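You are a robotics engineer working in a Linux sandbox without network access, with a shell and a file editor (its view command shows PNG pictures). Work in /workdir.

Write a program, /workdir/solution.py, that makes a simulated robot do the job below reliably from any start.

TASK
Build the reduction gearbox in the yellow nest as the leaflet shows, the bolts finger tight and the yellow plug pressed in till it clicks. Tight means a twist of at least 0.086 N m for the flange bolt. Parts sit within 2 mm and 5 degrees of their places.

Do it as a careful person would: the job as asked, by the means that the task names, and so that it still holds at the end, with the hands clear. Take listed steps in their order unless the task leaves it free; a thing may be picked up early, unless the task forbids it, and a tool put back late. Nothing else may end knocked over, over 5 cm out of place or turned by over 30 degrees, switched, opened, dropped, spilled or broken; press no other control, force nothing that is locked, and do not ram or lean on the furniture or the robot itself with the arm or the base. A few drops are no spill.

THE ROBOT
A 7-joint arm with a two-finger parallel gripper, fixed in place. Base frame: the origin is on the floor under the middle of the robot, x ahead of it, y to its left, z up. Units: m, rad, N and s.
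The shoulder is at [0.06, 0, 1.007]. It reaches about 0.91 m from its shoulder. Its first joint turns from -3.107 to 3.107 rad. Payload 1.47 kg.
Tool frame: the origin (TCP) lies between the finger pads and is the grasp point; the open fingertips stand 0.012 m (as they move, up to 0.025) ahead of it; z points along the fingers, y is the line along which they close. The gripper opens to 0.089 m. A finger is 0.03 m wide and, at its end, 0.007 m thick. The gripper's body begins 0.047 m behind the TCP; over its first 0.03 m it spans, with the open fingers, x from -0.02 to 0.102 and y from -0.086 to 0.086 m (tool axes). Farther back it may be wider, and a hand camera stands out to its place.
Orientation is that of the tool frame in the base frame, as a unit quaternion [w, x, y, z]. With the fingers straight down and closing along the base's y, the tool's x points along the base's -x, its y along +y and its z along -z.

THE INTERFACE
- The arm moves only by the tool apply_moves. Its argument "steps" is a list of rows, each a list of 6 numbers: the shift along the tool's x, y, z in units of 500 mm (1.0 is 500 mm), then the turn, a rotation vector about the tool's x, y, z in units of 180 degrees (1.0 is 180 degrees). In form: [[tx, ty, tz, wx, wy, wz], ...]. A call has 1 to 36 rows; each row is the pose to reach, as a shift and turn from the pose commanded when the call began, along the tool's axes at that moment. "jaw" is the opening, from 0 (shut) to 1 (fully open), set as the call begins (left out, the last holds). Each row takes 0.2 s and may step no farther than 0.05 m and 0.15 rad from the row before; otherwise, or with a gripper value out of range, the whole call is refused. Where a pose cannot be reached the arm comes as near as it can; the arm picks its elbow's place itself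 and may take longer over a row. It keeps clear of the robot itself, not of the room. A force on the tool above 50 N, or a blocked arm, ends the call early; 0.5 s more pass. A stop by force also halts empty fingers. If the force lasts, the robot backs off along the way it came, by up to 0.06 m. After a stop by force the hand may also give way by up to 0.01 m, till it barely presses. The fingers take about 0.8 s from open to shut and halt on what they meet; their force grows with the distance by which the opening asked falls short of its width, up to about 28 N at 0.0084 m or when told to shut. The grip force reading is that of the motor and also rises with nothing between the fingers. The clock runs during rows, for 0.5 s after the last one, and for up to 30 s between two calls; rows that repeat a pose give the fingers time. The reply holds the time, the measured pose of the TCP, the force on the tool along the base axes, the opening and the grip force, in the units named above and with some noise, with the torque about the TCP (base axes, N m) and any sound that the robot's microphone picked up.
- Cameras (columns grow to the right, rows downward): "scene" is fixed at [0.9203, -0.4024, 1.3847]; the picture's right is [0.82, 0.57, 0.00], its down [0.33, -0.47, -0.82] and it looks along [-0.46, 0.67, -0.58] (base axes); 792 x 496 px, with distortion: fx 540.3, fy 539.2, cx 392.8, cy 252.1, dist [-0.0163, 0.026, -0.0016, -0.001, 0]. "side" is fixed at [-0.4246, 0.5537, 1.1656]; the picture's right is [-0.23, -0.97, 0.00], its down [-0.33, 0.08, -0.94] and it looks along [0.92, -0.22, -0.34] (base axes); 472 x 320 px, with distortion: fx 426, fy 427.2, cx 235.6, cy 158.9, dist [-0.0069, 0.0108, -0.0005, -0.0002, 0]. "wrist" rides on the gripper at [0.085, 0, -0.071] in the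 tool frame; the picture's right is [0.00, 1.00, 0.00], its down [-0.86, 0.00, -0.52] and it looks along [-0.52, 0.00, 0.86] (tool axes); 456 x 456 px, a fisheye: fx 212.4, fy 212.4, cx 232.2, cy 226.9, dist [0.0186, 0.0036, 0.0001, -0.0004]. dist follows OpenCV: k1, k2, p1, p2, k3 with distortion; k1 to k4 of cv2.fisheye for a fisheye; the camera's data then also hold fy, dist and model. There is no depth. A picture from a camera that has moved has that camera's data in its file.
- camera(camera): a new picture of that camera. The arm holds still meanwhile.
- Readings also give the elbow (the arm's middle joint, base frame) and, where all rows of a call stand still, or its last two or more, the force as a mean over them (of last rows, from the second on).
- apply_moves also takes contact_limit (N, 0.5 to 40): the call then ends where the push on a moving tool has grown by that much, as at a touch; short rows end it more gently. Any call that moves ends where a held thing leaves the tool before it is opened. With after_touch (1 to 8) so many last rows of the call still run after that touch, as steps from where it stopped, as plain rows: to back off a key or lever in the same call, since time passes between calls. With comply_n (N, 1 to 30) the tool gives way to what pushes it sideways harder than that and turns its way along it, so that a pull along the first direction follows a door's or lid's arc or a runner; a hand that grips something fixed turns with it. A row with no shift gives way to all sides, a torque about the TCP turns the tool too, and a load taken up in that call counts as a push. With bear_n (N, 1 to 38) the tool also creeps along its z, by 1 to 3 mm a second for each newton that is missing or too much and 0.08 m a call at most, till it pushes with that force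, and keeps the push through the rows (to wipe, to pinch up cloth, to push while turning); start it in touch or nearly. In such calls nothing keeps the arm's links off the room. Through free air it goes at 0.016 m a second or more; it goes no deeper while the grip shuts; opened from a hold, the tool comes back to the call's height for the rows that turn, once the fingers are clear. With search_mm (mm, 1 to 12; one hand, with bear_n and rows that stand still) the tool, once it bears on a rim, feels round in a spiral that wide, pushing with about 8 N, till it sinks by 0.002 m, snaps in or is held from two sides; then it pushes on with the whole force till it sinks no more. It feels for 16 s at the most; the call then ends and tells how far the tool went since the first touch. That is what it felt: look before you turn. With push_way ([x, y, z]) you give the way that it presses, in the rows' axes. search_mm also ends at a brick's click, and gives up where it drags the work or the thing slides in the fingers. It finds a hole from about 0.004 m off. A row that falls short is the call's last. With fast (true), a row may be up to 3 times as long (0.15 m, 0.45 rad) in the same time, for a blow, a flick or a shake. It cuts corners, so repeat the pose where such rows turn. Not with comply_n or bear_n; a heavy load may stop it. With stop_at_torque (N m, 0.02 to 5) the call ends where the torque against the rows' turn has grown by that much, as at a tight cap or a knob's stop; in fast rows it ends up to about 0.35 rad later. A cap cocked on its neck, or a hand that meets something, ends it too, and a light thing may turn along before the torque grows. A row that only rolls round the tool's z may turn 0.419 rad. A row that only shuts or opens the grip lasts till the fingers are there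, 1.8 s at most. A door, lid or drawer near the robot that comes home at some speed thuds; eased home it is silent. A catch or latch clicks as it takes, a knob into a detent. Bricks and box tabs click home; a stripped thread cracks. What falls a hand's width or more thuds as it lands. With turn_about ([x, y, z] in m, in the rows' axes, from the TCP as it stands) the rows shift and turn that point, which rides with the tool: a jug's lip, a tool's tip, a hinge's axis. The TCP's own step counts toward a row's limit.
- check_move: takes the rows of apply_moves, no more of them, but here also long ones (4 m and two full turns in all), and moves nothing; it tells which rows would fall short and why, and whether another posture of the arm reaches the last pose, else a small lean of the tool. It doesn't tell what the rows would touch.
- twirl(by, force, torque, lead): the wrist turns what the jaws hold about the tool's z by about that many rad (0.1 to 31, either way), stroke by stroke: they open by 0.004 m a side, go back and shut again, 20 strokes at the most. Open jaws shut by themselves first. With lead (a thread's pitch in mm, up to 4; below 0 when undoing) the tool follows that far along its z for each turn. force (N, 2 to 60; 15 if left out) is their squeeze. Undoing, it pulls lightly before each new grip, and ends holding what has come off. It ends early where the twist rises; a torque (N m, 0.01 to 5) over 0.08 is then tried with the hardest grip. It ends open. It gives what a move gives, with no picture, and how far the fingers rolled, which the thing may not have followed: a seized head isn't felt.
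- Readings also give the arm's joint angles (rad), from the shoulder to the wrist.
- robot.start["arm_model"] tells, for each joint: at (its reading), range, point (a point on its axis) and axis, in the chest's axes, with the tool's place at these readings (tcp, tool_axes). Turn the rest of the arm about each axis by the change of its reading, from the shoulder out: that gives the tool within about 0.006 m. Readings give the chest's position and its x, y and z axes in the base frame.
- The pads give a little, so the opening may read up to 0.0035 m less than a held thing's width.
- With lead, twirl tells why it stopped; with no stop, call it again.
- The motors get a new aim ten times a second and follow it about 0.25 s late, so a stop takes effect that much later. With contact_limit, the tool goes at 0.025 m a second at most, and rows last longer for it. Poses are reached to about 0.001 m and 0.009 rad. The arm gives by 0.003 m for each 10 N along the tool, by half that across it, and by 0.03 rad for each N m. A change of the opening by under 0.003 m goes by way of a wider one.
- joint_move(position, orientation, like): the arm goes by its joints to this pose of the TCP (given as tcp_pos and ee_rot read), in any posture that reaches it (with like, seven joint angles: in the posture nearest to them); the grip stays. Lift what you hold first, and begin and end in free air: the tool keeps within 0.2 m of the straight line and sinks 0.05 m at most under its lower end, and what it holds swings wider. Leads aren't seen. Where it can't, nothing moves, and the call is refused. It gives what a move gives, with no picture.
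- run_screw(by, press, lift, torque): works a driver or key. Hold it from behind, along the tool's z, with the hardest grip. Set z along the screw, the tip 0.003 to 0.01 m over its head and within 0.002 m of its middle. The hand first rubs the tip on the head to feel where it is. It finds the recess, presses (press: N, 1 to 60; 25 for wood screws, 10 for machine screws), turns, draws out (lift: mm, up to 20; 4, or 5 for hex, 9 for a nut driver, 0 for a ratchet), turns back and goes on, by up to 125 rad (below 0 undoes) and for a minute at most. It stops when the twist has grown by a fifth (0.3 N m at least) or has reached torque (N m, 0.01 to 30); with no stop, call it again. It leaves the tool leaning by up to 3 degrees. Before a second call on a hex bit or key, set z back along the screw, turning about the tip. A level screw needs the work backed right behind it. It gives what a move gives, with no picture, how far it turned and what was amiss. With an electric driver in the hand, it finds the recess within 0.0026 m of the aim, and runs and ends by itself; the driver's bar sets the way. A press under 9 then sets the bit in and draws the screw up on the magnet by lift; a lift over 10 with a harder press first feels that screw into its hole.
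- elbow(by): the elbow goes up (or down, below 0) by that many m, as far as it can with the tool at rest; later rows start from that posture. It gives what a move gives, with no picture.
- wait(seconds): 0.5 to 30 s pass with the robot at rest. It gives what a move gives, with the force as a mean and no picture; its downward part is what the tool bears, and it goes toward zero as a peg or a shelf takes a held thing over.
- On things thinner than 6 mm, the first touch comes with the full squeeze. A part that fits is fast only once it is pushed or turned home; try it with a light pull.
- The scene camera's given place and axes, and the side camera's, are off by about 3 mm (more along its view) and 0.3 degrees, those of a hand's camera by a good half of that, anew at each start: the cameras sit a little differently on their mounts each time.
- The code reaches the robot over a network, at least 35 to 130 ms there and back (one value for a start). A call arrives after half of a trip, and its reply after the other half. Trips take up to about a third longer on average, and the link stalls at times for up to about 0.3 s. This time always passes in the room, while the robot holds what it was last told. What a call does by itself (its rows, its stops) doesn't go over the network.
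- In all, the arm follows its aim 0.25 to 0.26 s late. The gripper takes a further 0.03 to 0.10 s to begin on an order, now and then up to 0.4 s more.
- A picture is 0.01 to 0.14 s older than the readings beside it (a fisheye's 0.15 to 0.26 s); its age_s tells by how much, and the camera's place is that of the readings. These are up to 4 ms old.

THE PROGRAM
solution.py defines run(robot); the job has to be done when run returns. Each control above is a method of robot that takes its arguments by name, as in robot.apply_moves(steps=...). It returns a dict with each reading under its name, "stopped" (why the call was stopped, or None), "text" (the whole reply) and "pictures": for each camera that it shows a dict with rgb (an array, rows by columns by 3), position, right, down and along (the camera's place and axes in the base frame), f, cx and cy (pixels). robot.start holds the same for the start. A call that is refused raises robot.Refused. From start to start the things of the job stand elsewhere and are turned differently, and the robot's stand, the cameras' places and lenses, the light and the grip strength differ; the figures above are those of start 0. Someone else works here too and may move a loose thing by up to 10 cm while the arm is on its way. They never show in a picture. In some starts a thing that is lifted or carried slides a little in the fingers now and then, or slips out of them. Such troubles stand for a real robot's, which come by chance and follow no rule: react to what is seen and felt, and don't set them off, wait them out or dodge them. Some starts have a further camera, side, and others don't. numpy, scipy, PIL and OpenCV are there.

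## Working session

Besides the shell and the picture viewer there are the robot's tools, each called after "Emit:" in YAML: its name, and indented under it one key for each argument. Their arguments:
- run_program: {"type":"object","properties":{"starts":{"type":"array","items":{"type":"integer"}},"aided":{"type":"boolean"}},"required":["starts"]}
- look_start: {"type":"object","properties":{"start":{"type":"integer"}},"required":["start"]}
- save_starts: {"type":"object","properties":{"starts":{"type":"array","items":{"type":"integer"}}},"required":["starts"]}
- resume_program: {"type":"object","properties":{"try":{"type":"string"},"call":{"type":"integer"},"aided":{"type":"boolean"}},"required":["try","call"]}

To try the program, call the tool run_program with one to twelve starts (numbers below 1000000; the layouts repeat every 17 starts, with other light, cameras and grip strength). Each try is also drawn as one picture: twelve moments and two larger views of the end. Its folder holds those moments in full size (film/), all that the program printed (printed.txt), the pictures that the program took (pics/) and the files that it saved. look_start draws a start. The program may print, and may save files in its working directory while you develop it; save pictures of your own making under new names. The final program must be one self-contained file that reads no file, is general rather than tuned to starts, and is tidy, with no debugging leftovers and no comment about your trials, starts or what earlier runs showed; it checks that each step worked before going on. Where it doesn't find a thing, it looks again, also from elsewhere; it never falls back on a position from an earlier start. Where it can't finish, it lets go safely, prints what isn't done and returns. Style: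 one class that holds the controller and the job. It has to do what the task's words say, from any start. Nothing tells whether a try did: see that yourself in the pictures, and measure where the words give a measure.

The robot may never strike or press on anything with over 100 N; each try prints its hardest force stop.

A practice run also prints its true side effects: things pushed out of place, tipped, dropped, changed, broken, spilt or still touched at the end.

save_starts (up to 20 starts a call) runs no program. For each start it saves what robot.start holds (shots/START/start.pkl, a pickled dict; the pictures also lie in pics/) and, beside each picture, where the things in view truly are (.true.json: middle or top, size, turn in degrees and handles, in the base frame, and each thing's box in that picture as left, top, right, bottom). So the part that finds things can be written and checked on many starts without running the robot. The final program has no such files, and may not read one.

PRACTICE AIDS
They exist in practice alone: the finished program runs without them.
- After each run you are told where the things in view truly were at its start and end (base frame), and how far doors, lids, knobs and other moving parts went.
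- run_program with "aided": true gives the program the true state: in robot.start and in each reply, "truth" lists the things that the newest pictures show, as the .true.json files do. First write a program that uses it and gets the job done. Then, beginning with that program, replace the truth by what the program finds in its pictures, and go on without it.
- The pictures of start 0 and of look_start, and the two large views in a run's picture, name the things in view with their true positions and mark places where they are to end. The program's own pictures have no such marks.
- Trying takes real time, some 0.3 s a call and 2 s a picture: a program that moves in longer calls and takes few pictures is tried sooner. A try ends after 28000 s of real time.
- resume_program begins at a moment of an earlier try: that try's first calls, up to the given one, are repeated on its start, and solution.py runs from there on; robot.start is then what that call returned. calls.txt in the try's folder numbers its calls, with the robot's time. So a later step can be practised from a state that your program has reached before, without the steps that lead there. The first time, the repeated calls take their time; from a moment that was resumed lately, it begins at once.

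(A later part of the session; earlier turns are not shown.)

View /workdir/v/m0.png

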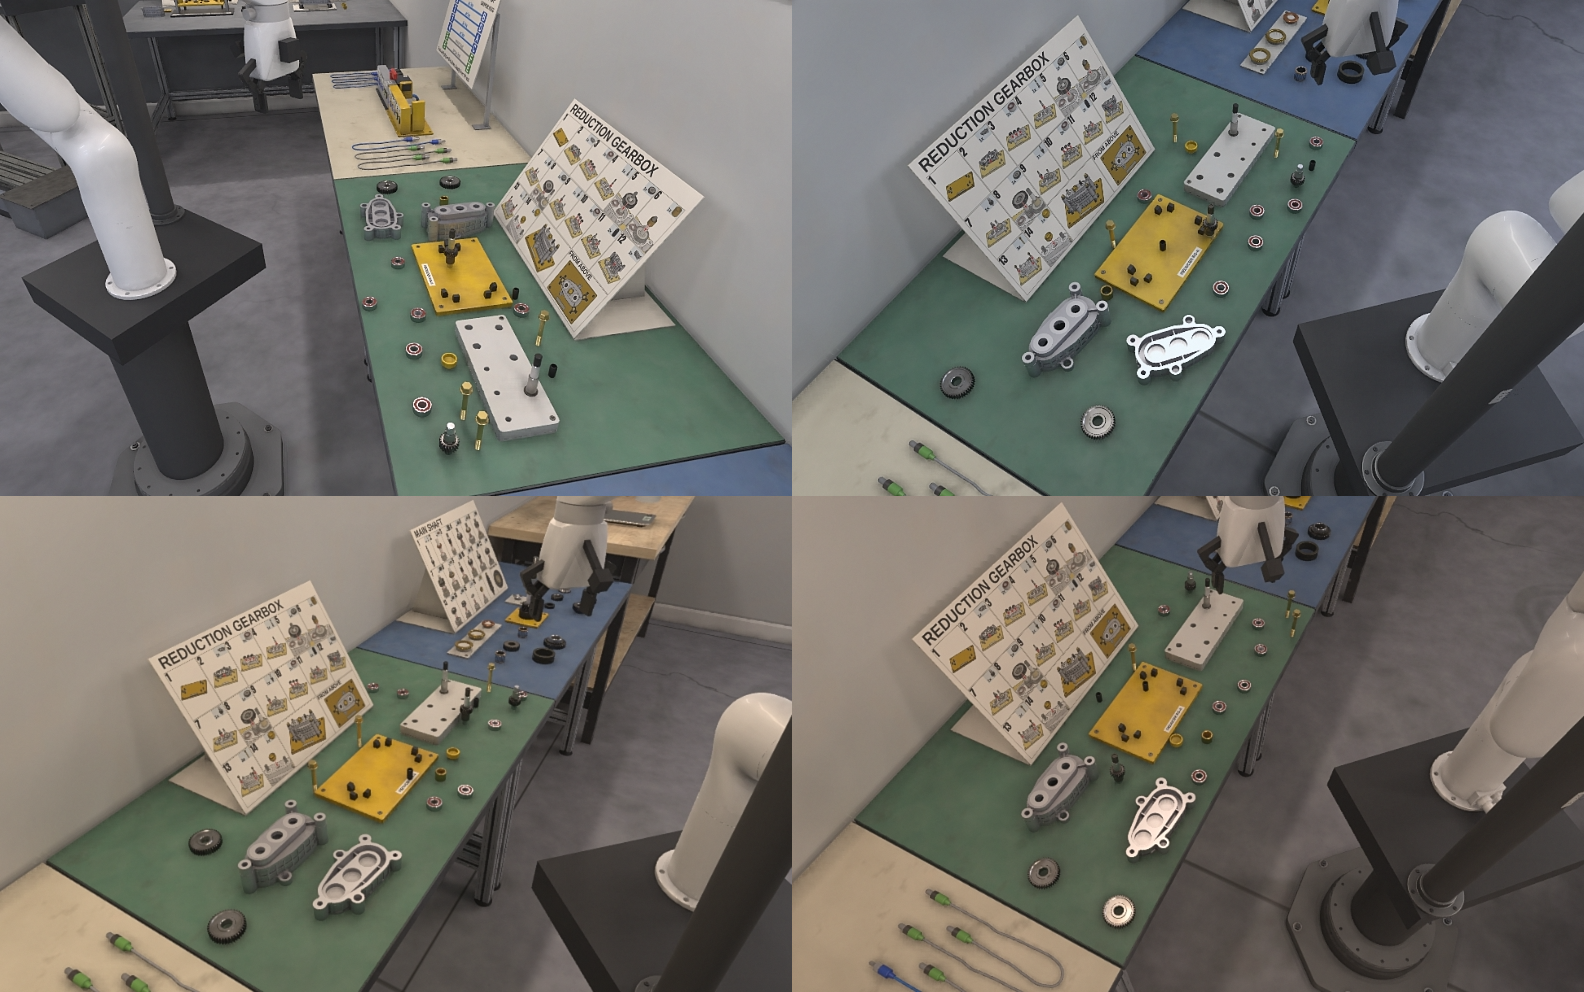

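View /workdir/v/m1.png

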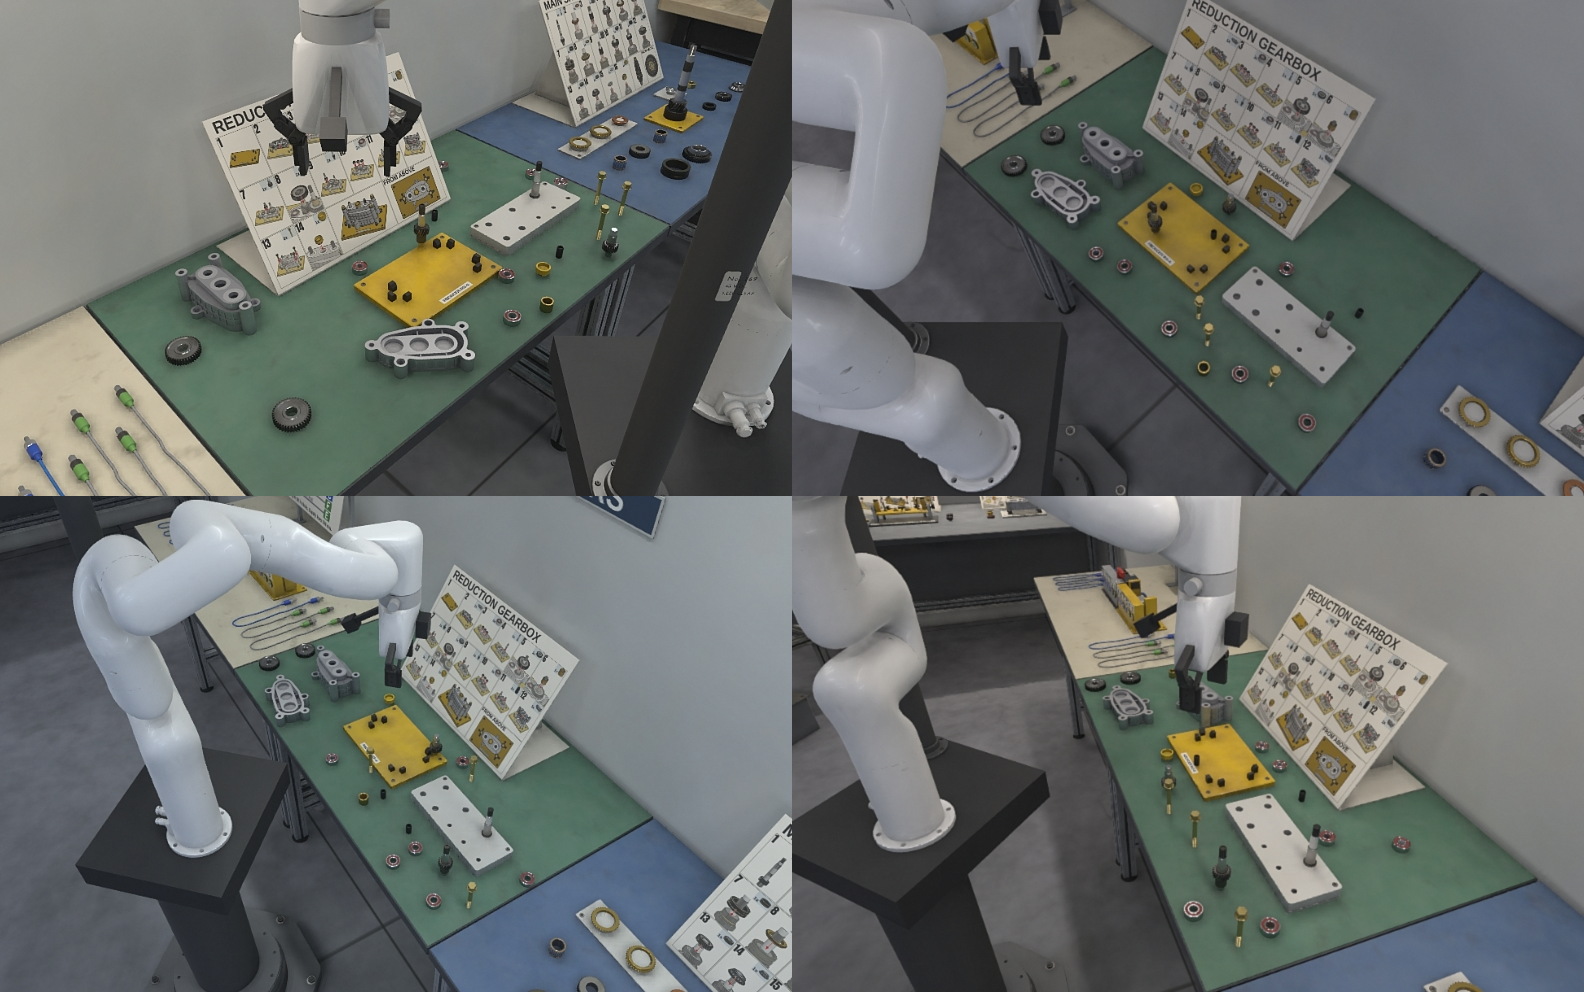

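View /workdir/v/m2.png

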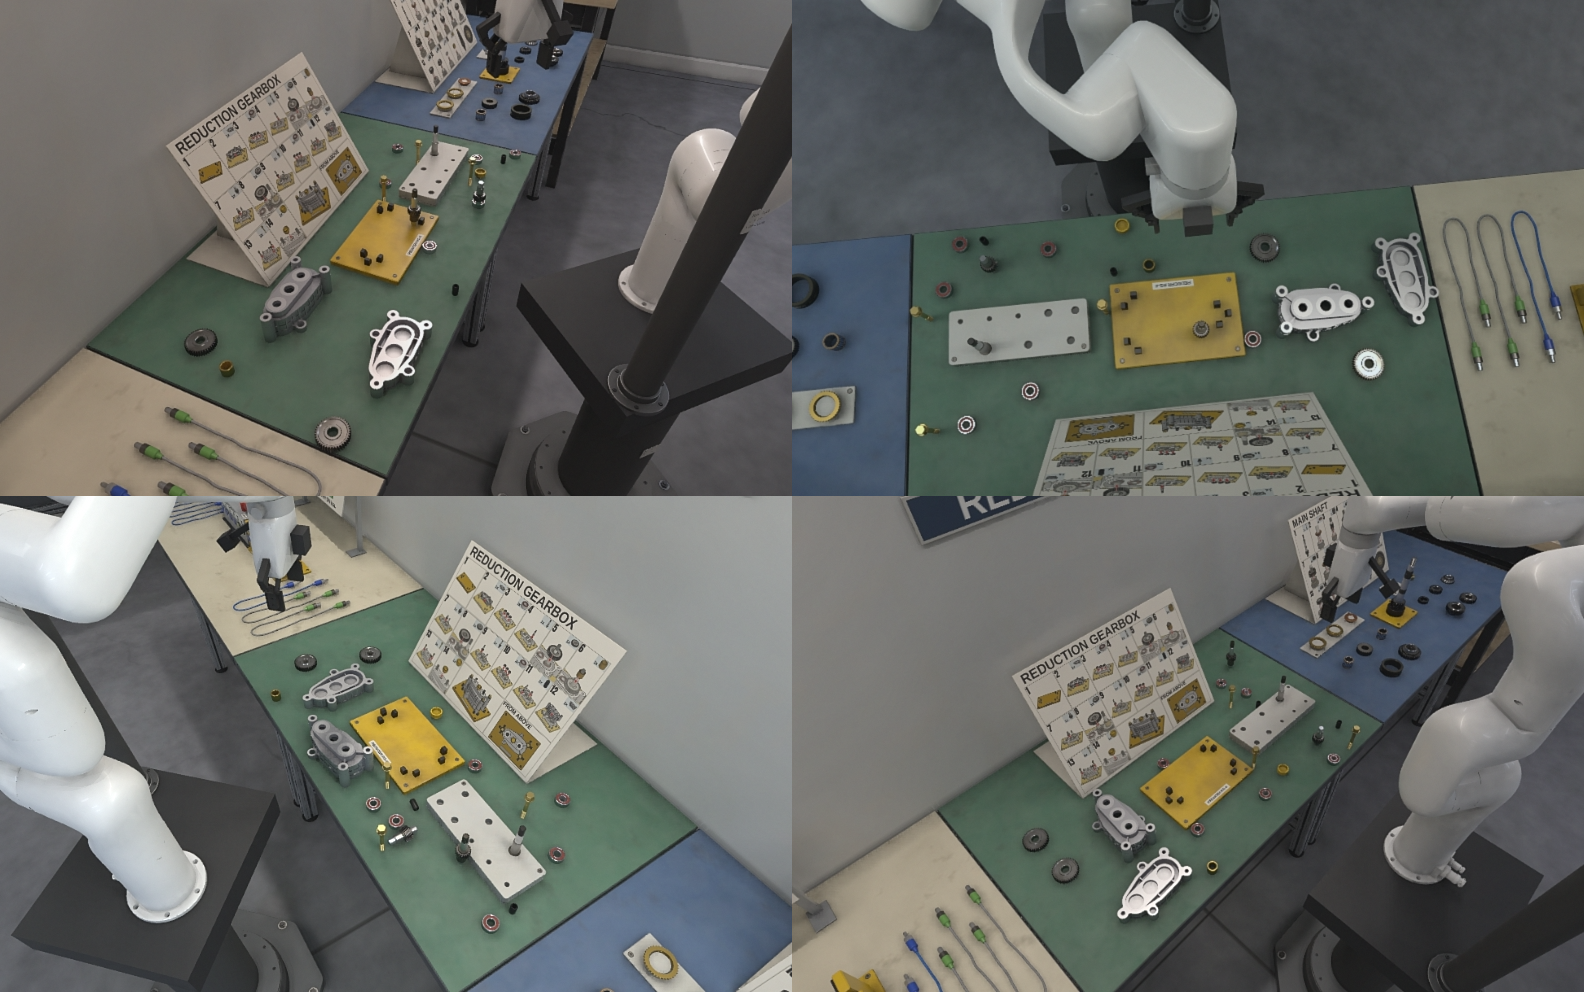

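View /workdir/v/m3.png

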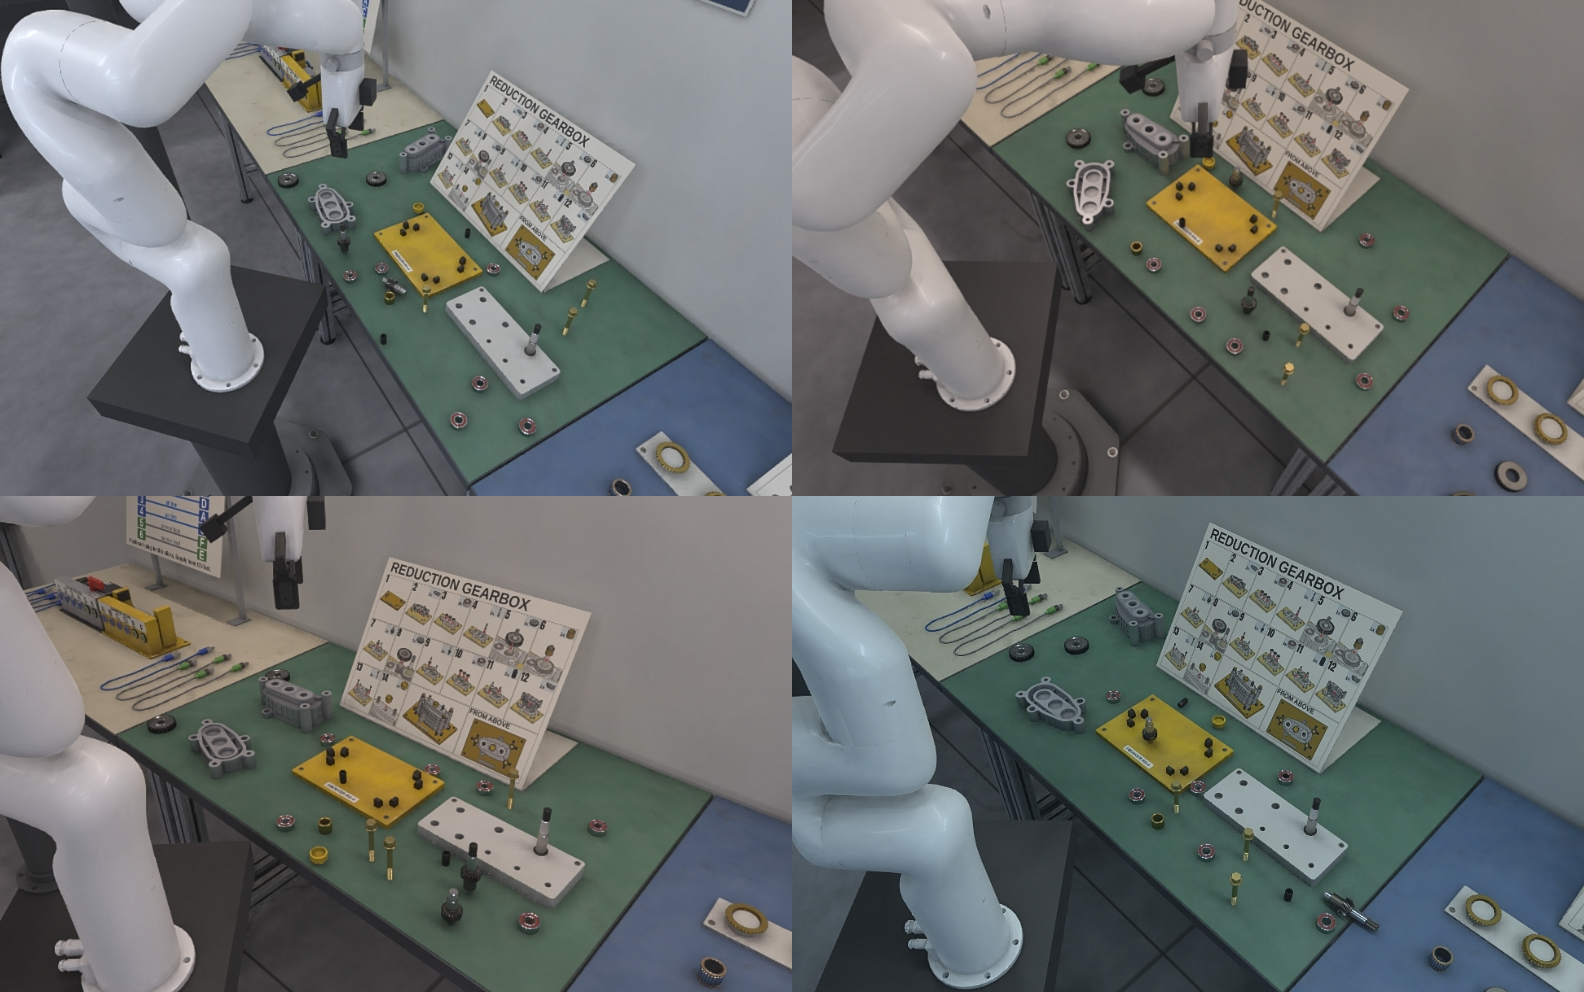

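```bash
cd /workdir; cat > tab.py <<'E'
import json,glob,pickle,numpy as np
for i in range(17):
    T={}
    for f in glob.glob(f'shots/{i}/pics/*.true.json'):
        for t in json.load(open(f))['things']:
            T[(t['name'],tuple(t['centre']))]=t
    d=pickle.load(open(f'shots/{i}/start.pkl','rb'))
    print('START',i,len(T),d['tcp_pos'],d['ee_rot'],d['chest position'],list(d['pictures']), np.round(d['arm_model']['point'][0],3))
    s=''
    for k,t in sorted(T.items()):
        n=''.join(w[0] for w in t['name'].split())
        extra={a:b for a,b in t.items() if a not in('name','centre','size','yaw','tilt','foot_top_z','box')}
        s+=f" {n}({t['centre'][0]:.2f},{t['centre'][1]:.2f},{t['foot_top_z'][0]:.3f}"+(f",TILT{t['tilt']}" if t['tilt'] else '')+(str(extra) if extra else '')+")"
    print(s)
E
python3 tab.py
```

```text
START 0 16 [0.1433, 0.3339, 1.0148] [0.0, 0.0, 1.0, 0.0] [0.0001, -0.0, 1.007] ['scene', 'wrist', 'side'] [0.06 0.   0.  ]
 bd(0.67,0.37,0.730) bd(0.80,0.22,0.730) bst(0.39,0.59,0.730) lrc(0.31,0.45,0.730) pds(0.79,0.15,0.740) rc(0.47,0.52,0.730) rg(0.23,0.57,0.730) rg(0.35,0.69,0.730) sbb(0.43,0.33,0.730) sbb(0.46,0.19,0.730) sbb(0.55,0.22,0.730) sbb(0.59,0.14,0.730) sbb(0.66,0.05,0.730) sbb(0.70,0.34,0.730) sl(0.73,0.01,0.730) sis(0.53,0.37,0.742)
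START 1 16 [0.4583, 0.065, 1.0084] [0.0, 0.001, 1.0, 0.0] [0.0002, -0.0001, 1.0069] ['scene', 'wrist', 'side'] [0.06 0.   0.  ]
 bd(0.37,0.40,0.742) bd(0.49,0.06,0.730) bst(0.31,0.51,0.730) lrc(0.17,0.42,0.730) pds(0.61,0.19,0.740) rc(0.24,0.60,0.730) rg(0.08,0.57,0.730) rg(0.20,0.77,0.730) sbb(0.27,0.32,0.730) sbb(0.34,0.23,0.730) sbb(0.41,0.13,0.730) sbb(0.41,0.20,0.730) sbb(0.51,0.40,0.730) sbb(0.56,0.03,0.730) sl(0.46,0.11,0.730) sis(0.38,0.31,0.742)
START 2 16 [0.4579, 0.0685, 1.024] [0.0, 0.001, 1.0, 0.0] [-0.0001, -0.0001, 1.0068] ['scene', 'wrist', 'side'] [0.06 0.   0.  ]
 bd(0.41,0.35,0.742) bd(0.64,0.13,0.730) bst(0.41,0.29,0.730) lrc(0.20,0.51,0.730) pds(0.68,0.19,0.740) rc(0.28,0.60,0.730) rg(0.17,0.69,0.730) rg(0.34,0.72,0.730) sbb(0.34,0.33,0.730) sbb(0.35,0.26,0.730) sbb(0.55,0.12,0.730) sbb(0.64,0.01,0.730) sbb(0.72,0.28,0.730) sbb(0.77,0.34,0.730) sl(0.61,0.05,0.730) sis(0.58,0.18,0.730)
START 3 16 [0.4334, 0.3122, 0.9937] [0.0, 0.0, 1.0, 0.0] [0.0001, 0.0003, 1.0068] ['scene', 'wrist', 'side'] [0.06 0.   0.  ]
 bd(0.46,0.50,0.742) bd(0.47,0.59,0.730) bst(0.30,0.42,0.730) lrc(0.16,0.57,0.730) pds(0.65,0.30,0.740) rc(0.27,0.72,0.730) rg(0.03,0.67,0.730) rg(0.13,0.77,0.730) sbb(0.23,0.46,0.730) sbb(0.37,0.37,0.730) sbb(0.41,0.30,0.730) sbb(0.49,0.23,0.730) sbb(0.57,0.20,0.730) sbb(0.68,0.39,0.730) sl(0.73,0.31,0.730) sis(0.27,0.60,0.730)
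START 4 16 [0.111, 0.5119, 1.07] [0.0, 0.0, 1.0, 0.0] [-0.0001, 0.0, 1.007] ['scene', 'wrist', 'side'] [0.06 0.   0.  ]
 bd(0.37,0.17,0.730) bd(0.48,0.39,0.730) bst(0.23,0.21,0.730) lrc(0.13,0.42,0.730) pds(0.54,0.19,0.740) rc(0.22,0.73,0.730) rg(0.01,0.59,0.730) rg(0.13,0.77,0.730) sbb(0.21,0.27,0.730) sbb(0.31,0.27,0.730) sbb(0.33,0.52,0.730) sbb(0.61,0.12,0.730) sbb(0.65,0.18,0.730) sbb(0.68,0.37,0.730) sl(0.38,0.08,0.730) sis(0.39,0.41,0.742)
START 5 16 [0.1548, 0.4644, 1.074] [0.0, 0.0, 1.0, 0.0] [-0.0001, -0.0, 1.007] ['scene', 'wrist', 'side'] [0.06 0.   0.  ]
 bd(0.43,0.39,0.742) bd(0.69,0.23,0.730) bst(0.41,0.13,0.730) lrc(0.13,0.50,0.730) pds(0.61,0.19,0.740) rc(0.22,0.60,0.730) rg(0.02,0.58,0.730) rg(0.09,0.66,0.730) sbb(0.21,0.36,0.730) sbb(0.27,0.33,0.730) sbb(0.35,0.20,0.730) sbb(0.47,0.12,0.730) sbb(0.57,0.33,0.730) sbb(0.57,0.04,0.730) sl(0.47,0.46,0.730) sis(0.32,0.40,0.742)
START 6 16 [0.3929, 0.2952, 0.992] [0.0, 0.0, 1.0, 0.0] [0.0001, -0.0, 1.0069] ['scene', 'wrist', 'side'] [0.06 0.   0.  ]
 bd(0.39,0.18,0.730) bd(0.46,0.10,0.730) bst(0.35,0.16,0.730) lrc(0.09,0.41,0.730) pds(0.61,0.12,0.740) rc(0.17,0.53,0.730) rg(-0.01,0.54,0.730) rg(0.07,0.61,0.730) sbb(0.25,0.25,0.730) sbb(0.45,0.02,0.730) sbb(0.48,0.06,0.730) sbb(0.53,0.31,0.730) sbb(0.54,-0.04,0.730) sbb(0.70,0.04,0.730) sl(0.47,0.32,0.742) sis(0.55,0.02,0.730)
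START 7 16 [0.4809, 0.2319, 0.9867] [0.0, 0.0, 1.0, 0.0] [0.0001, -0.0001, 1.0071] ['scene', 'wrist', 'side'] [0.06 0.   0.  ]
 bd(0.42,0.36,0.742) bd(0.63,0.35,0.730) bst(0.20,0.69,0.730) lrc(0.18,0.50,0.730) pds(0.68,0.19,0.740) rc(0.33,0.58,0.730) rg(0.05,0.56,0.730) rg(0.11,0.63,0.730) sbb(0.51,0.48,0.730) sbb(0.55,0.04,0.730) sbb(0.56,0.43,0.730) sbb(0.66,0.06,0.730) sbb(0.69,0.27,0.730) sbb(0.81,0.31,0.730) sl(0.40,0.28,0.730) sis(0.57,0.10,0.730)
START 8 16 [0.3444, 0.1723, 1.0776] [0.0, 0.0, 1.0, 0.0] [-0.0, -0.0002, 1.007] ['scene', 'wrist', 'side'] [0.06 0.   0.  ]
 bd(0.19,0.34,0.730) bd(0.55,0.04,0.730) bst(0.16,0.75,0.730) lrc(0.09,0.50,0.730) pds(0.61,0.19,0.740) rc(0.26,0.62,0.730) rg(-0.00,0.62,0.730) rg(0.24,0.78,0.730) sbb(0.32,0.33,0.730) sbb(0.42,0.17,0.730) sbb(0.56,0.34,0.730) sbb(0.56,-0.01,0.730) sbb(0.57,0.10,0.730) sbb(0.69,0.26,0.730) sl(0.41,0.18,0.742) sis(0.39,0.34,0.742)
START 9 16 [0.4197, 0.102, 1.0174] [0.0, 0.0, 1.0, 0.0] [-0.0, 0.0001, 1.0071] ['scene', 'wrist', 'side'] [0.06 0.   0.  ]
 bd(0.33,-0.25,0.730) bd(0.40,-0.03,0.730) bst(0.40,0.03,0.730) lrc(0.47,0.47,0.730) pds(0.52,-0.25,0.740) rc(0.51,0.31,0.730) rg(0.39,0.24,0.730) rg(0.60,0.38,0.730) sbb(0.33,-0.29,0.730) sbb(0.35,-0.14,0.730) sbb(0.41,-0.32,0.730) sbb(0.54,0.19,0.730) sbb(0.59,-0.18,0.730) sbb(0.64,-0.28,0.730) sl(0.37,-0.24,0.730) sis(0.53,0.11,0.742)
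START 10 16 [0.1264, 0.4864, 1.0049] [0.0, 0.0, 1.0, 0.0] [-0.0, 0.0001, 1.007] ['scene', 'wrist', 'side'] [0.06 0.   0.  ]
 bd(0.42,0.26,0.729,TILT90) bd(0.62,0.09,0.730) bst(0.07,0.47,0.730) lrc(0.19,0.51,0.730) pds(0.61,0.19,0.740) rc(0.24,0.34,0.730) rg(0.09,0.59,0.730) rg(0.23,0.65,0.730) sbb(0.35,0.24,0.730) sbb(0.40,0.21,0.730) sbb(0.52,0.37,0.730) sbb(0.59,0.06,0.730) sbb(0.69,0.21,0.730) sbb(0.69,0.33,0.730) sl(0.42,0.18,0.728,TILT90) sis(0.53,0.16,0.730)
START 11 16 [0.4725, -0.2488, 0.9975] [0.0, 0.0, 1.0, 0.0] [-0.0, -0.0001, 1.007] ['scene', 'wrist', 'side'] [0.06 0.   0.  ]
 bd(0.37,-0.19,0.730) bd(0.55,-0.10,0.730) bst(0.33,0.30,0.730) lrc(0.38,0.42,0.730) pds(0.52,-0.15,0.740) rc(0.53,0.37,0.730) rg(0.53,0.51,0.730) rg(0.63,0.51,0.730) sbb(0.32,-0.09,0.730) sbb(0.36,0.09,0.730) sbb(0.41,0.26,0.730) sbb(0.58,0.19,0.730) sbb(0.60,-0.12,0.730) sbb(0.67,-0.10,0.730) sl(0.37,-0.11,0.730) sis(0.70,-0.17,0.730)
START 12 16 [0.1695, 0.3821, 0.9884] [0.0, 0.0, 1.0, 0.0] [-0.0001, 0.0001, 1.007] ['scene', 'wrist', 'side'] [0.06 0.   0.  ]
 bd(0.31,0.12,0.730) bd(0.41,0.45,0.730) bst(0.30,0.22,0.730) lrc(0.09,0.45,0.730) pds(0.58,0.15,0.740) rc(0.24,0.71,0.730) rg(-0.06,0.53,0.730) rg(0.16,0.59,0.730) sbb(0.20,0.26,0.730) sbb(0.26,0.29,0.730) sbb(0.48,-0.00,0.730) sbb(0.48,0.35,0.730) sbb(0.50,0.07,0.730) sbb(0.59,0.02,0.730) sl(0.30,0.25,0.728,TILT90) sis(0.17,0.32,0.730)
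START 13 16 [0.4184, 0.256, 1.0575] [0.0, 0.0, 1.0, 0.0] [-0.0, -0.0001, 1.0069] ['scene', 'wrist', 'side'] [0.06 0.   0.  ]
 bd(0.39,0.30,0.742) bd(0.54,0.08,0.730) bst(0.31,0.25,0.730) lrc(0.21,0.37,0.730) pds(0.68,0.12,0.740) rc(0.32,0.51,0.730) rg(0.17,0.53,0.730) rg(0.32,0.69,0.730) sbb(0.34,0.22,0.730) sbb(0.42,0.12,0.730) sbb(0.48,0.06,0.730) sbb(0.69,0.00,0.730) sbb(0.74,0.28,0.730) sbb(0.78,0.12,0.730) sl(0.49,0.41,0.730) sis(0.51,0.12,0.730)
START 14 16 [0.2374, 0.3728, 1.0654] [0.0, 0.0, 1.0, 0.0] [-0.0001, 0.0001, 1.007] ['scene', 'wrist', 'side'] [0.06 0.   0.  ]
 bd(0.30,0.35,0.742) bd(0.44,0.16,0.730) bst(0.27,0.24,0.730) lrc(0.08,0.47,0.730) pds(0.58,0.15,0.740) rc(0.20,0.60,0.730) rg(-0.04,0.56,0.730) rg(0.16,0.74,0.730) sbb(0.21,0.26,0.730) sbb(0.27,0.49,0.730) sbb(0.45,0.38,0.730) sbb(0.53,0.33,0.730) sbb(0.53,0.04,0.730) sbb(0.68,0.22,0.730) sl(0.44,0.05,0.730) sis(0.47,0.10,0.730)
START 15 16 [0.0741, 0.5127, 0.9782] [0.0, 0.0, 1.0, 0.0] [0.0001, -0.0001, 1.007] ['scene', 'wrist', 'side'] [0.06 0.   0.  ]
 bd(0.34,0.51,0.729,TILT90) bd(0.50,0.08,0.730) bst(0.30,0.22,0.730) lrc(0.09,0.48,0.730) pds(0.54,0.19,0.740) rc(0.22,0.78,0.730) rg(-0.01,0.67,0.730) rg(0.11,0.69,0.730) sbb(0.20,0.53,0.730) sbb(0.26,0.27,0.730) sbb(0.36,0.29,0.730) sbb(0.38,0.16,0.730) sbb(0.52,0.32,0.730) sbb(0.55,0.04,0.730) sl(0.28,0.40,0.742) sis(0.58,0.06,0.728,TILT90)
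START 16 16 [0.201, 0.3804, 0.9907] [0.0, 0.0, 1.0, 0.0] [-0.0001, -0.0, 1.0068] ['scene', 'wrist', 'side'] [0.06 0.   0.  ]
 bd(0.46,0.27,0.742) bd(0.53,0.36,0.730) bst(0.38,0.18,0.730) lrc(0.21,0.42,0.730) pds(0.68,0.12,0.740) rc(0.31,0.53,0.730) rg(0.09,0.52,0.730) rg(0.18,0.59,0.730) sbb(0.28,0.28,0.730) sbb(0.34,0.24,0.730) sbb(0.40,0.22,0.730) sbb(0.44,0.18,0.730) sbb(0.59,0.28,0.730) sbb(0.65,0.26,0.730) sl(0.58,0.02,0.730) sis(0.74,0.26,0.730)
```

```bash
cd /workdir; mkdir -p dev; cat > dev/lib.py <<'E'
import numpy as np, cv2, pickle, json
from scipy.spatial.transform import Rotation as Rot
def rays(p, uv):
    uv=np.asarray(uv,float).reshape(-1,1,2)
    K=np.array([[p['f'],0,p['cx']],[0,p.get('fy',p['f']),p['cy']],[0,0,1]])
    if p['model']=='fisheye': n=cv2.fisheye.undistortPoints(uv,K,np.array(p['dist'],float))
    else: n=cv2.undistortPoints(uv,K,np.array(p['dist'],float))
    n=n.reshape(-1,2)
    d=n[:,:1]*np.array(p['right'])+n[:,1:]*np.array(p['down'])+np.array(p['along'])
    return d/np.linalg.norm(d,axis=1,keepdims=True)
def onplane(p,uv,z):
    d=rays(p,uv); o=np.array(p['position'])
    return o+d*((z-o[2])/d[:,2:])
def proj(p,X):
    X=np.asarray(X,float); c=(X-np.array(p['position']))@np.array([p['right'],p['down'],p['along']]).T
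    x,y,z=c[...,0],c[...,1],c[...,2]; k=p['dist']
    if p['model']=='fisheye':
        r=np.hypot(x,y)+1e-12; t=np.arctan2(r,z); t2=t*t
        s=t*(1+t2*(k[0]+t2*(k[1]+t2*(k[2]+t2*k[3]))))/r; a,b=x*s,y*s
    else:
        a,b=x/z,y/z; r2=a*a+b*b; g=1+r2*(k[0]+r2*(k[1]+r2*k[4]))
        a,b=a*g+2*k[2]*a*b+k[3]*(r2+2*a*a), b*g+k[2]*(r2+2*b*b)+2*k[3]*a*b
    return np.stack([a*p['f']+p['cx'],b*p.get('fy',p['f'])+p['cy']],-1)
def tri(ps,uvs):
    A=np.zeros((3,3));b=np.zeros(3)
    for p,uv in zip(ps,uvs):
        d=rays(p,uv)[0];M=np.eye(3)-np.outer(d,d);A+=M;b+=M@np.array(p['position'])
    return np.linalg.solve(A,b)
def qR(q): return Rot.from_quat([q[1],q[2],q[3],q[0]]).as_matrix()
def Rq(R):
    q=Rot.from_matrix(R).as_quat(); return [q[3],q[0],q[1],q[2]]
def down(yaw,pitch=0):
    """fingers down; yaw = heading of -x tool (the way the camera looks); pitch tilts fingers toward heading"""
    return Rot.from_euler('z',yaw).as_matrix()@Rot.from_euler('y',-pitch).as_matrix()@np.diag([-1.,1,-1])
class Arm:
    def __init__(s,robot):
        s.r=robot; s.last=robot.start; s.n=0
    @property
    def p(s): return np.array(s.last['tcp_pos'])
    @property
    def R(s): return qR(s.last['ee_rot'])
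    def go(s,p,R=None,step=0.045,hold=0,**kw):
        for _ in range(4):
            R_=s.R if R is None else R
            d=s.R.T@(np.array(p)-s.p); w=Rot.from_matrix(s.R.T@R_).as_rotvec()
            n=max(1,int(np.ceil(max(np.linalg.norm(d)/step,np.linalg.norm(w)/0.14))))
            m=min(n,36-hold)
            rows=[list(d*(i/n)/0.5)+list(w*(i/n)/np.pi) for i in range(1,m+1)]
            rows+=[rows[-1]]*hold
            s.last=s.r.apply_moves(steps=rows,**kw)
            if m==n or s.last['stopped']: break
        return s.last
    def pic(s,cam='wrist',name=None):
        r=s.r.camera(camera=cam); p=r['pictures'][cam]
        if 'tcp_pos' in r: s.last=r
        if name: pickle.dump(r,open(name+'.pkl','wb'))
        return p
E
python3 - <<'E'
import sys; sys.path.insert(0,'/workdir/dev')
from lib import *
d=pickle.load(open('/workdir/shots/0/start.pkl','rb'))
P=d['pictures']
print(onplane(P['scene'],[(494,217),(575,339)],0.73))
print(tri([P['scene'],P['side']],[(574,99),(61,87)]),tri([P['scene'],P['side']],[(705,197),(166,69)]))
print(onplane(P['scene'],[(412,244),(477,238),(436,313),(512,303)],0.742))
print(onplane(P['scene'],[(455,320),(504,315),(498,432),(559,422)],0.75))
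print(onplane(P['scene'],[(335,180),(394,478),(785,440)],0.73))
E
```

```text
[[0.5057699  0.60837867 0.73      ]
 [0.79738058 0.32410874 0.73      ]]
[0.60488619 0.71431016 0.99650432] [0.90352828 0.45218907 0.98522955]
[[0.41937865 0.39265216 0.742     ]
 [0.52148021 0.49094238 0.742     ]
 [0.57315385 0.23438407 0.742     ]
 [0.67307645 0.33639123 0.742     ]]
[[0.613877   0.22954218 0.75      ]
 [0.67816482 0.28950838 0.75      ]
 [0.77572687 0.06292016 0.75      ]
 [0.83941101 0.12693579 0.75      ]]
[[ 0.08605282  0.54048614  0.73      ]
 [ 0.68960797 -0.06593989  0.73      ]
 [ 1.10928737  0.29498686  0.73      ]]
```

```bash
cd /workdir; cat > solution.py <<'E'
import sys,time,os
sys.path.insert(0,'/workdir/dev')
from lib import *
def run(robot):
    print(os.getcwd(), [m for m in dir(robot) if not m.startswith('_')])
    a=Arm(robot); t0=time.time()
    BL=np.array([0.506,0.608,0.73]);BR=np.array([0.797,0.324,0.73]);TL=np.array([0.607,0.714,0.99])
    u=(BR-BL)/np.linalg.norm(BR-BL); v=TL-BL; v-=u*(u@v); v/=np.linalg.norm(v); n=np.cross(u,v)
    yaw=np.arctan2(-n[1],-n[0])
    R=down(yaw,np.radians(50))
    a.go([0.40,0.33,1.05],R)
    print(a.last['text'])
    k=0
    for j,vv in enumerate([0.21,0.14,0.08]):
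        for uu in [0.06,0.15,0.25,0.34][::1 if j%2==0 else -1]:
            c=BL+u*uu+v*vv+n*0.135+np.array([0,0,0.01*j])
            p=c-R@np.array([0.085,0,-0.071])
            a.go(p,R,jaw=1.0)
            print(k,p.round(4),a.p,a.last['stopped'],a.last['clock'],time.time()-t0, list(a.last.get('pictures',{})))
            a.pic('wrist',f'L{k:02d}'); k+=1
    print(a.last['text'])
E
```

```text
(no output)
```

Emit:
run_program:
  starts: [0]
  aided: true

```text
start 0: the program ran to its end; ended at 24 s after 25 calls; force stops 0; side effects: none; picture: runs/002_start0/film.png
truly, at the start (base frame, m): lower reducer case middle [0.308, 0.446, 0.743], turned -51.0 degrees; reducer cover middle [0.47, 0.515, 0.757], turned -133.0 degrees; sealed ball bearing middle [0.664, 0.051, 0.736], turned -94.0 degrees; sealed ball bearing middle [0.433, 0.327, 0.736], turned -47.0 degrees; sealed ball bearing middle [0.46, 0.194, 0.736], turned 135.0 degrees; sealed ball bearing middle [0.697, 0.335, 0.736], turned -40.0 degrees; sealed ball bearing middle [0.55, 0.218, 0.736], turned -82.0 degrees; sealed ball bearing middle [0.592, 0.14, 0.736], turned -161.0 degrees; splined input shaft middle [0.529, 0.369, 0.786], turned -107.0 degrees; short layshaft middle [0.731, 0.011, 0.759], turned -51.0 degrees; plain drive shaft middle [0.788, 0.155, 0.784], turned -45.0 degrees; reducer gear middle [0.232, 0.575, 0.736], turned 27.0 degrees; reducer gear middle [0.349, 0.687, 0.736], turned -135.0 degrees; brass spacer tube middle [0.387, 0.592, 0.739], turned 121.0 degrees; black dowel middle [0.67, 0.366, 0.741], turned -121.0 degrees; black dowel middle [0.798, 0.223, 0.741], turned -2.0 degrees
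truly, at the end (base frame, m): lower reducer case middle [0.308, 0.446, 0.743], turned -51.0 degrees; reducer cover middle [0.47, 0.515, 0.757], turned -133.0 degrees; sealed ball bearing middle [0.664, 0.051, 0.736], turned -94.0 degrees; sealed ball bearing middle [0.433, 0.327, 0.736], turned -47.0 degrees; sealed ball bearing middle [0.46, 0.194, 0.736], turned 135.0 degrees; sealed ball bearing middle [0.697, 0.335, 0.736], turned -40.0 degrees; sealed ball bearing middle [0.55, 0.218, 0.736], turned -82.0 degrees; sealed ball bearing middle [0.592, 0.14, 0.736], turned -161.0 degrees; splined input shaft middle [0.529, 0.369, 0.786], turned -107.0 degrees; short layshaft middle [0.731, 0.011, 0.759], turned -51.0 degrees; plain drive shaft middle [0.788, 0.155, 0.784], turned -45.0 degrees; reducer gear middle [0.232, 0.575, 0.736], turned 27.0 degrees; reducer gear middle [0.349, 0.687, 0.736], turned -135.0 degrees; brass spacer tube middle [0.387, 0.592, 0.739], turned 121.0 degrees; black dowel middle [0.67, 0.366, 0.741], turned -121.0 degrees; black dowel middle [0.798, 0.223, 0.741], turned -2.0 degrees
/workdir/runs/002_start0 ['Refused', 'start']
clock: 2.4
tcp_pos: [0.4002, 0.3311, 1.0508]
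ee_rot: [0.388, -0.355, 0.835, 0.162]
wrist_force: [0.3, 0.7, -0.2]
ft_torque: [-0.01, -0.01, -0.06]
width: 0.089
gripper_force: 0.0
joint angles: [1.148, -0.494, -0.468, 2.621, -0.733, 0.133, -2.628]
elbow: [0.0379, -0.1005, 1.2869]
joints allow a turn about the tool's z of: [6.283, -0.873]
chest position: [0.0001, -0.0, 1.007]
chest axes: [[1.0, 0.0, 0.0], [0.0, 1.0, 0.0], [0.0, 0.0, 1.0]]
0 [0.6149 0.6337 0.9987] [0.6169 0.6294 1.0027] None 6.3 4.529191732406616 []
1 [0.6793 0.5708 0.9987] [0.677  0.5733 0.9956] None 8.2 8.115841627120972 []
2 [0.7509 0.501  0.9987] [0.7518 0.4979 0.9975] None 9.8 10.785901069641113 []
3 [0.8153 0.4381 0.9987] [0.7852 0.4664 0.9979] None 11.4 13.654832363128662 []
4 [0.7913 0.4135 0.9477] [0.7915 0.4145 0.9479] None 13.3 16.995835065841675 []
5 [0.7269 0.4764 0.9477] [0.7258 0.4775 0.9505] None 14.6 19.063217639923096 []
6 [0.6553 0.5462 0.9477] [0.6562 0.5465 0.945 ] None 16.2 21.025322914123535 []
7 [0.5909 0.6091 0.9477] [0.5891 0.6083 0.9484] None 18.3 24.035236358642578 []
8 [0.5703 0.588  0.9054] [0.57   0.5882 0.9059] None 19.4 26.390021562576294 []
9 [0.6348 0.5252 0.9054] [0.6353 0.5248 0.9057] None 20.8 28.252368211746216 []
10 [0.7063 0.4553 0.9054] [0.7066 0.4571 0.9069] None 22.2 30.173625946044922 []
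11 [0.7707 0.3925 0.9054] [0.7703 0.3905 0.9049] None 23.6 32.089924335479736 []
clock: 23.6
tcp_pos: [0.7703, 0.3905, 0.9049]
ee_rot: [0.39, -0.352, 0.835, 0.164]
wrist_force: [0.7, 0.8, -0.4]
ft_torque: [0.0, -0.01, -0.02]
width: 0.089
gripper_force: 0.1
joint angles: [-0.257, 1.471, 1.433, 1.213, -1.623, 0.62, -2.889]
elbow: [0.3534, -0.0213, 1.026]
joints allow a turn about the tool's z of: [5.934, -0.175]
chest position: [0.0001, 0.0001, 1.007]
chest axes: [[1.0, 0.0, 0.0], [0.0, 1.0, -0.0001], [0.0, 0.0001, 1.0]]
```

```bash
cd /workdir; ls runs/002_start0 runs/002_start0/pics | head -70 | tr '\n' ' '; cat runs/002_start0/calls.txt | head; python3 - <<'E'
import sys; sys.path.insert(0,'/workdir/dev')
from lib import *
BL=np.array([0.506,0.608,0.73]);BR=np.array([0.797,0.324,0.73]);TL=np.array([0.607,0.714,0.99])
u=(BR-BL)/np.linalg.norm(BR-BL); v=TL-BL; v-=u*(u@v); v/=np.linalg.norm(v)
s=0.00025
U,V=np.meshgrid(np.arange(-0.01,0.43,s),np.arange(0.31,-0.01,-s))
X=BL+U[...,None]*u+V[...,None]*v
best=np.full(U.shape,1e9); out=np.zeros(U.shape+(3,),np.uint8)
for k in range(12):
    p=pickle.load(open(f'runs/002_start0/L{k:02d}.pkl','rb'))['pictures']['wrist']
    uv=proj(p,X).astype(np.float32)
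    im=cv2.remap(p['rgb'][...,::-1],uv[...,0],uv[...,1],cv2.INTER_CUBIC)
    cv2.imwrite(f'v/L{k}.png',im)
    sc=np.hypot(uv[...,0]-232,(uv[...,1]-190))+1000*(uv[...,1]>270)
    m=sc<best; out[m]=im[m]; best[m]=sc[m]
cv2.imwrite('v/leaf.png',out)
E
```

```text
runs/002_start0: L00.pkl L01.pkl L02.pkl L03.pkl L04.pkl L05.pkl L06.pkl L07.pkl L08.pkl L09.pkl L10.pkl L11.pkl calls.txt film film.png pics printed.txt solution.py  runs/002_start0/pics: 000_scene.json 000_scene.png 000_side.json 000_side.png 000_wrist.json 000_wrist.png 004_wrist.json 004_wrist.png 006_wrist.json 006_wrist.png 008_wrist.json 008_wrist.png 011_wrist.json 011_wrist.png 013_wrist.json 013_wrist.png 015_wrist.json 015_wrist.png 017_wrist.json 017_wrist.png 020_wrist.json 020_wrist.png 022_wrist.json 022_wrist.png 024_wrist.json 024_wrist.png 026_wrist.json 026_wrist.png 029_wrist.json 029_wrist.png 1 2.4 s apply_moves
2 6.3 s apply_moves
3 6.4 s camera
4 8.2 s apply_moves
5 8.3 s camera
6 9.8 s apply_moves
7 9.9 s camera
8 11.4 s apply_moves
9 11.5 s camera
10 13.3 s apply_moves
```

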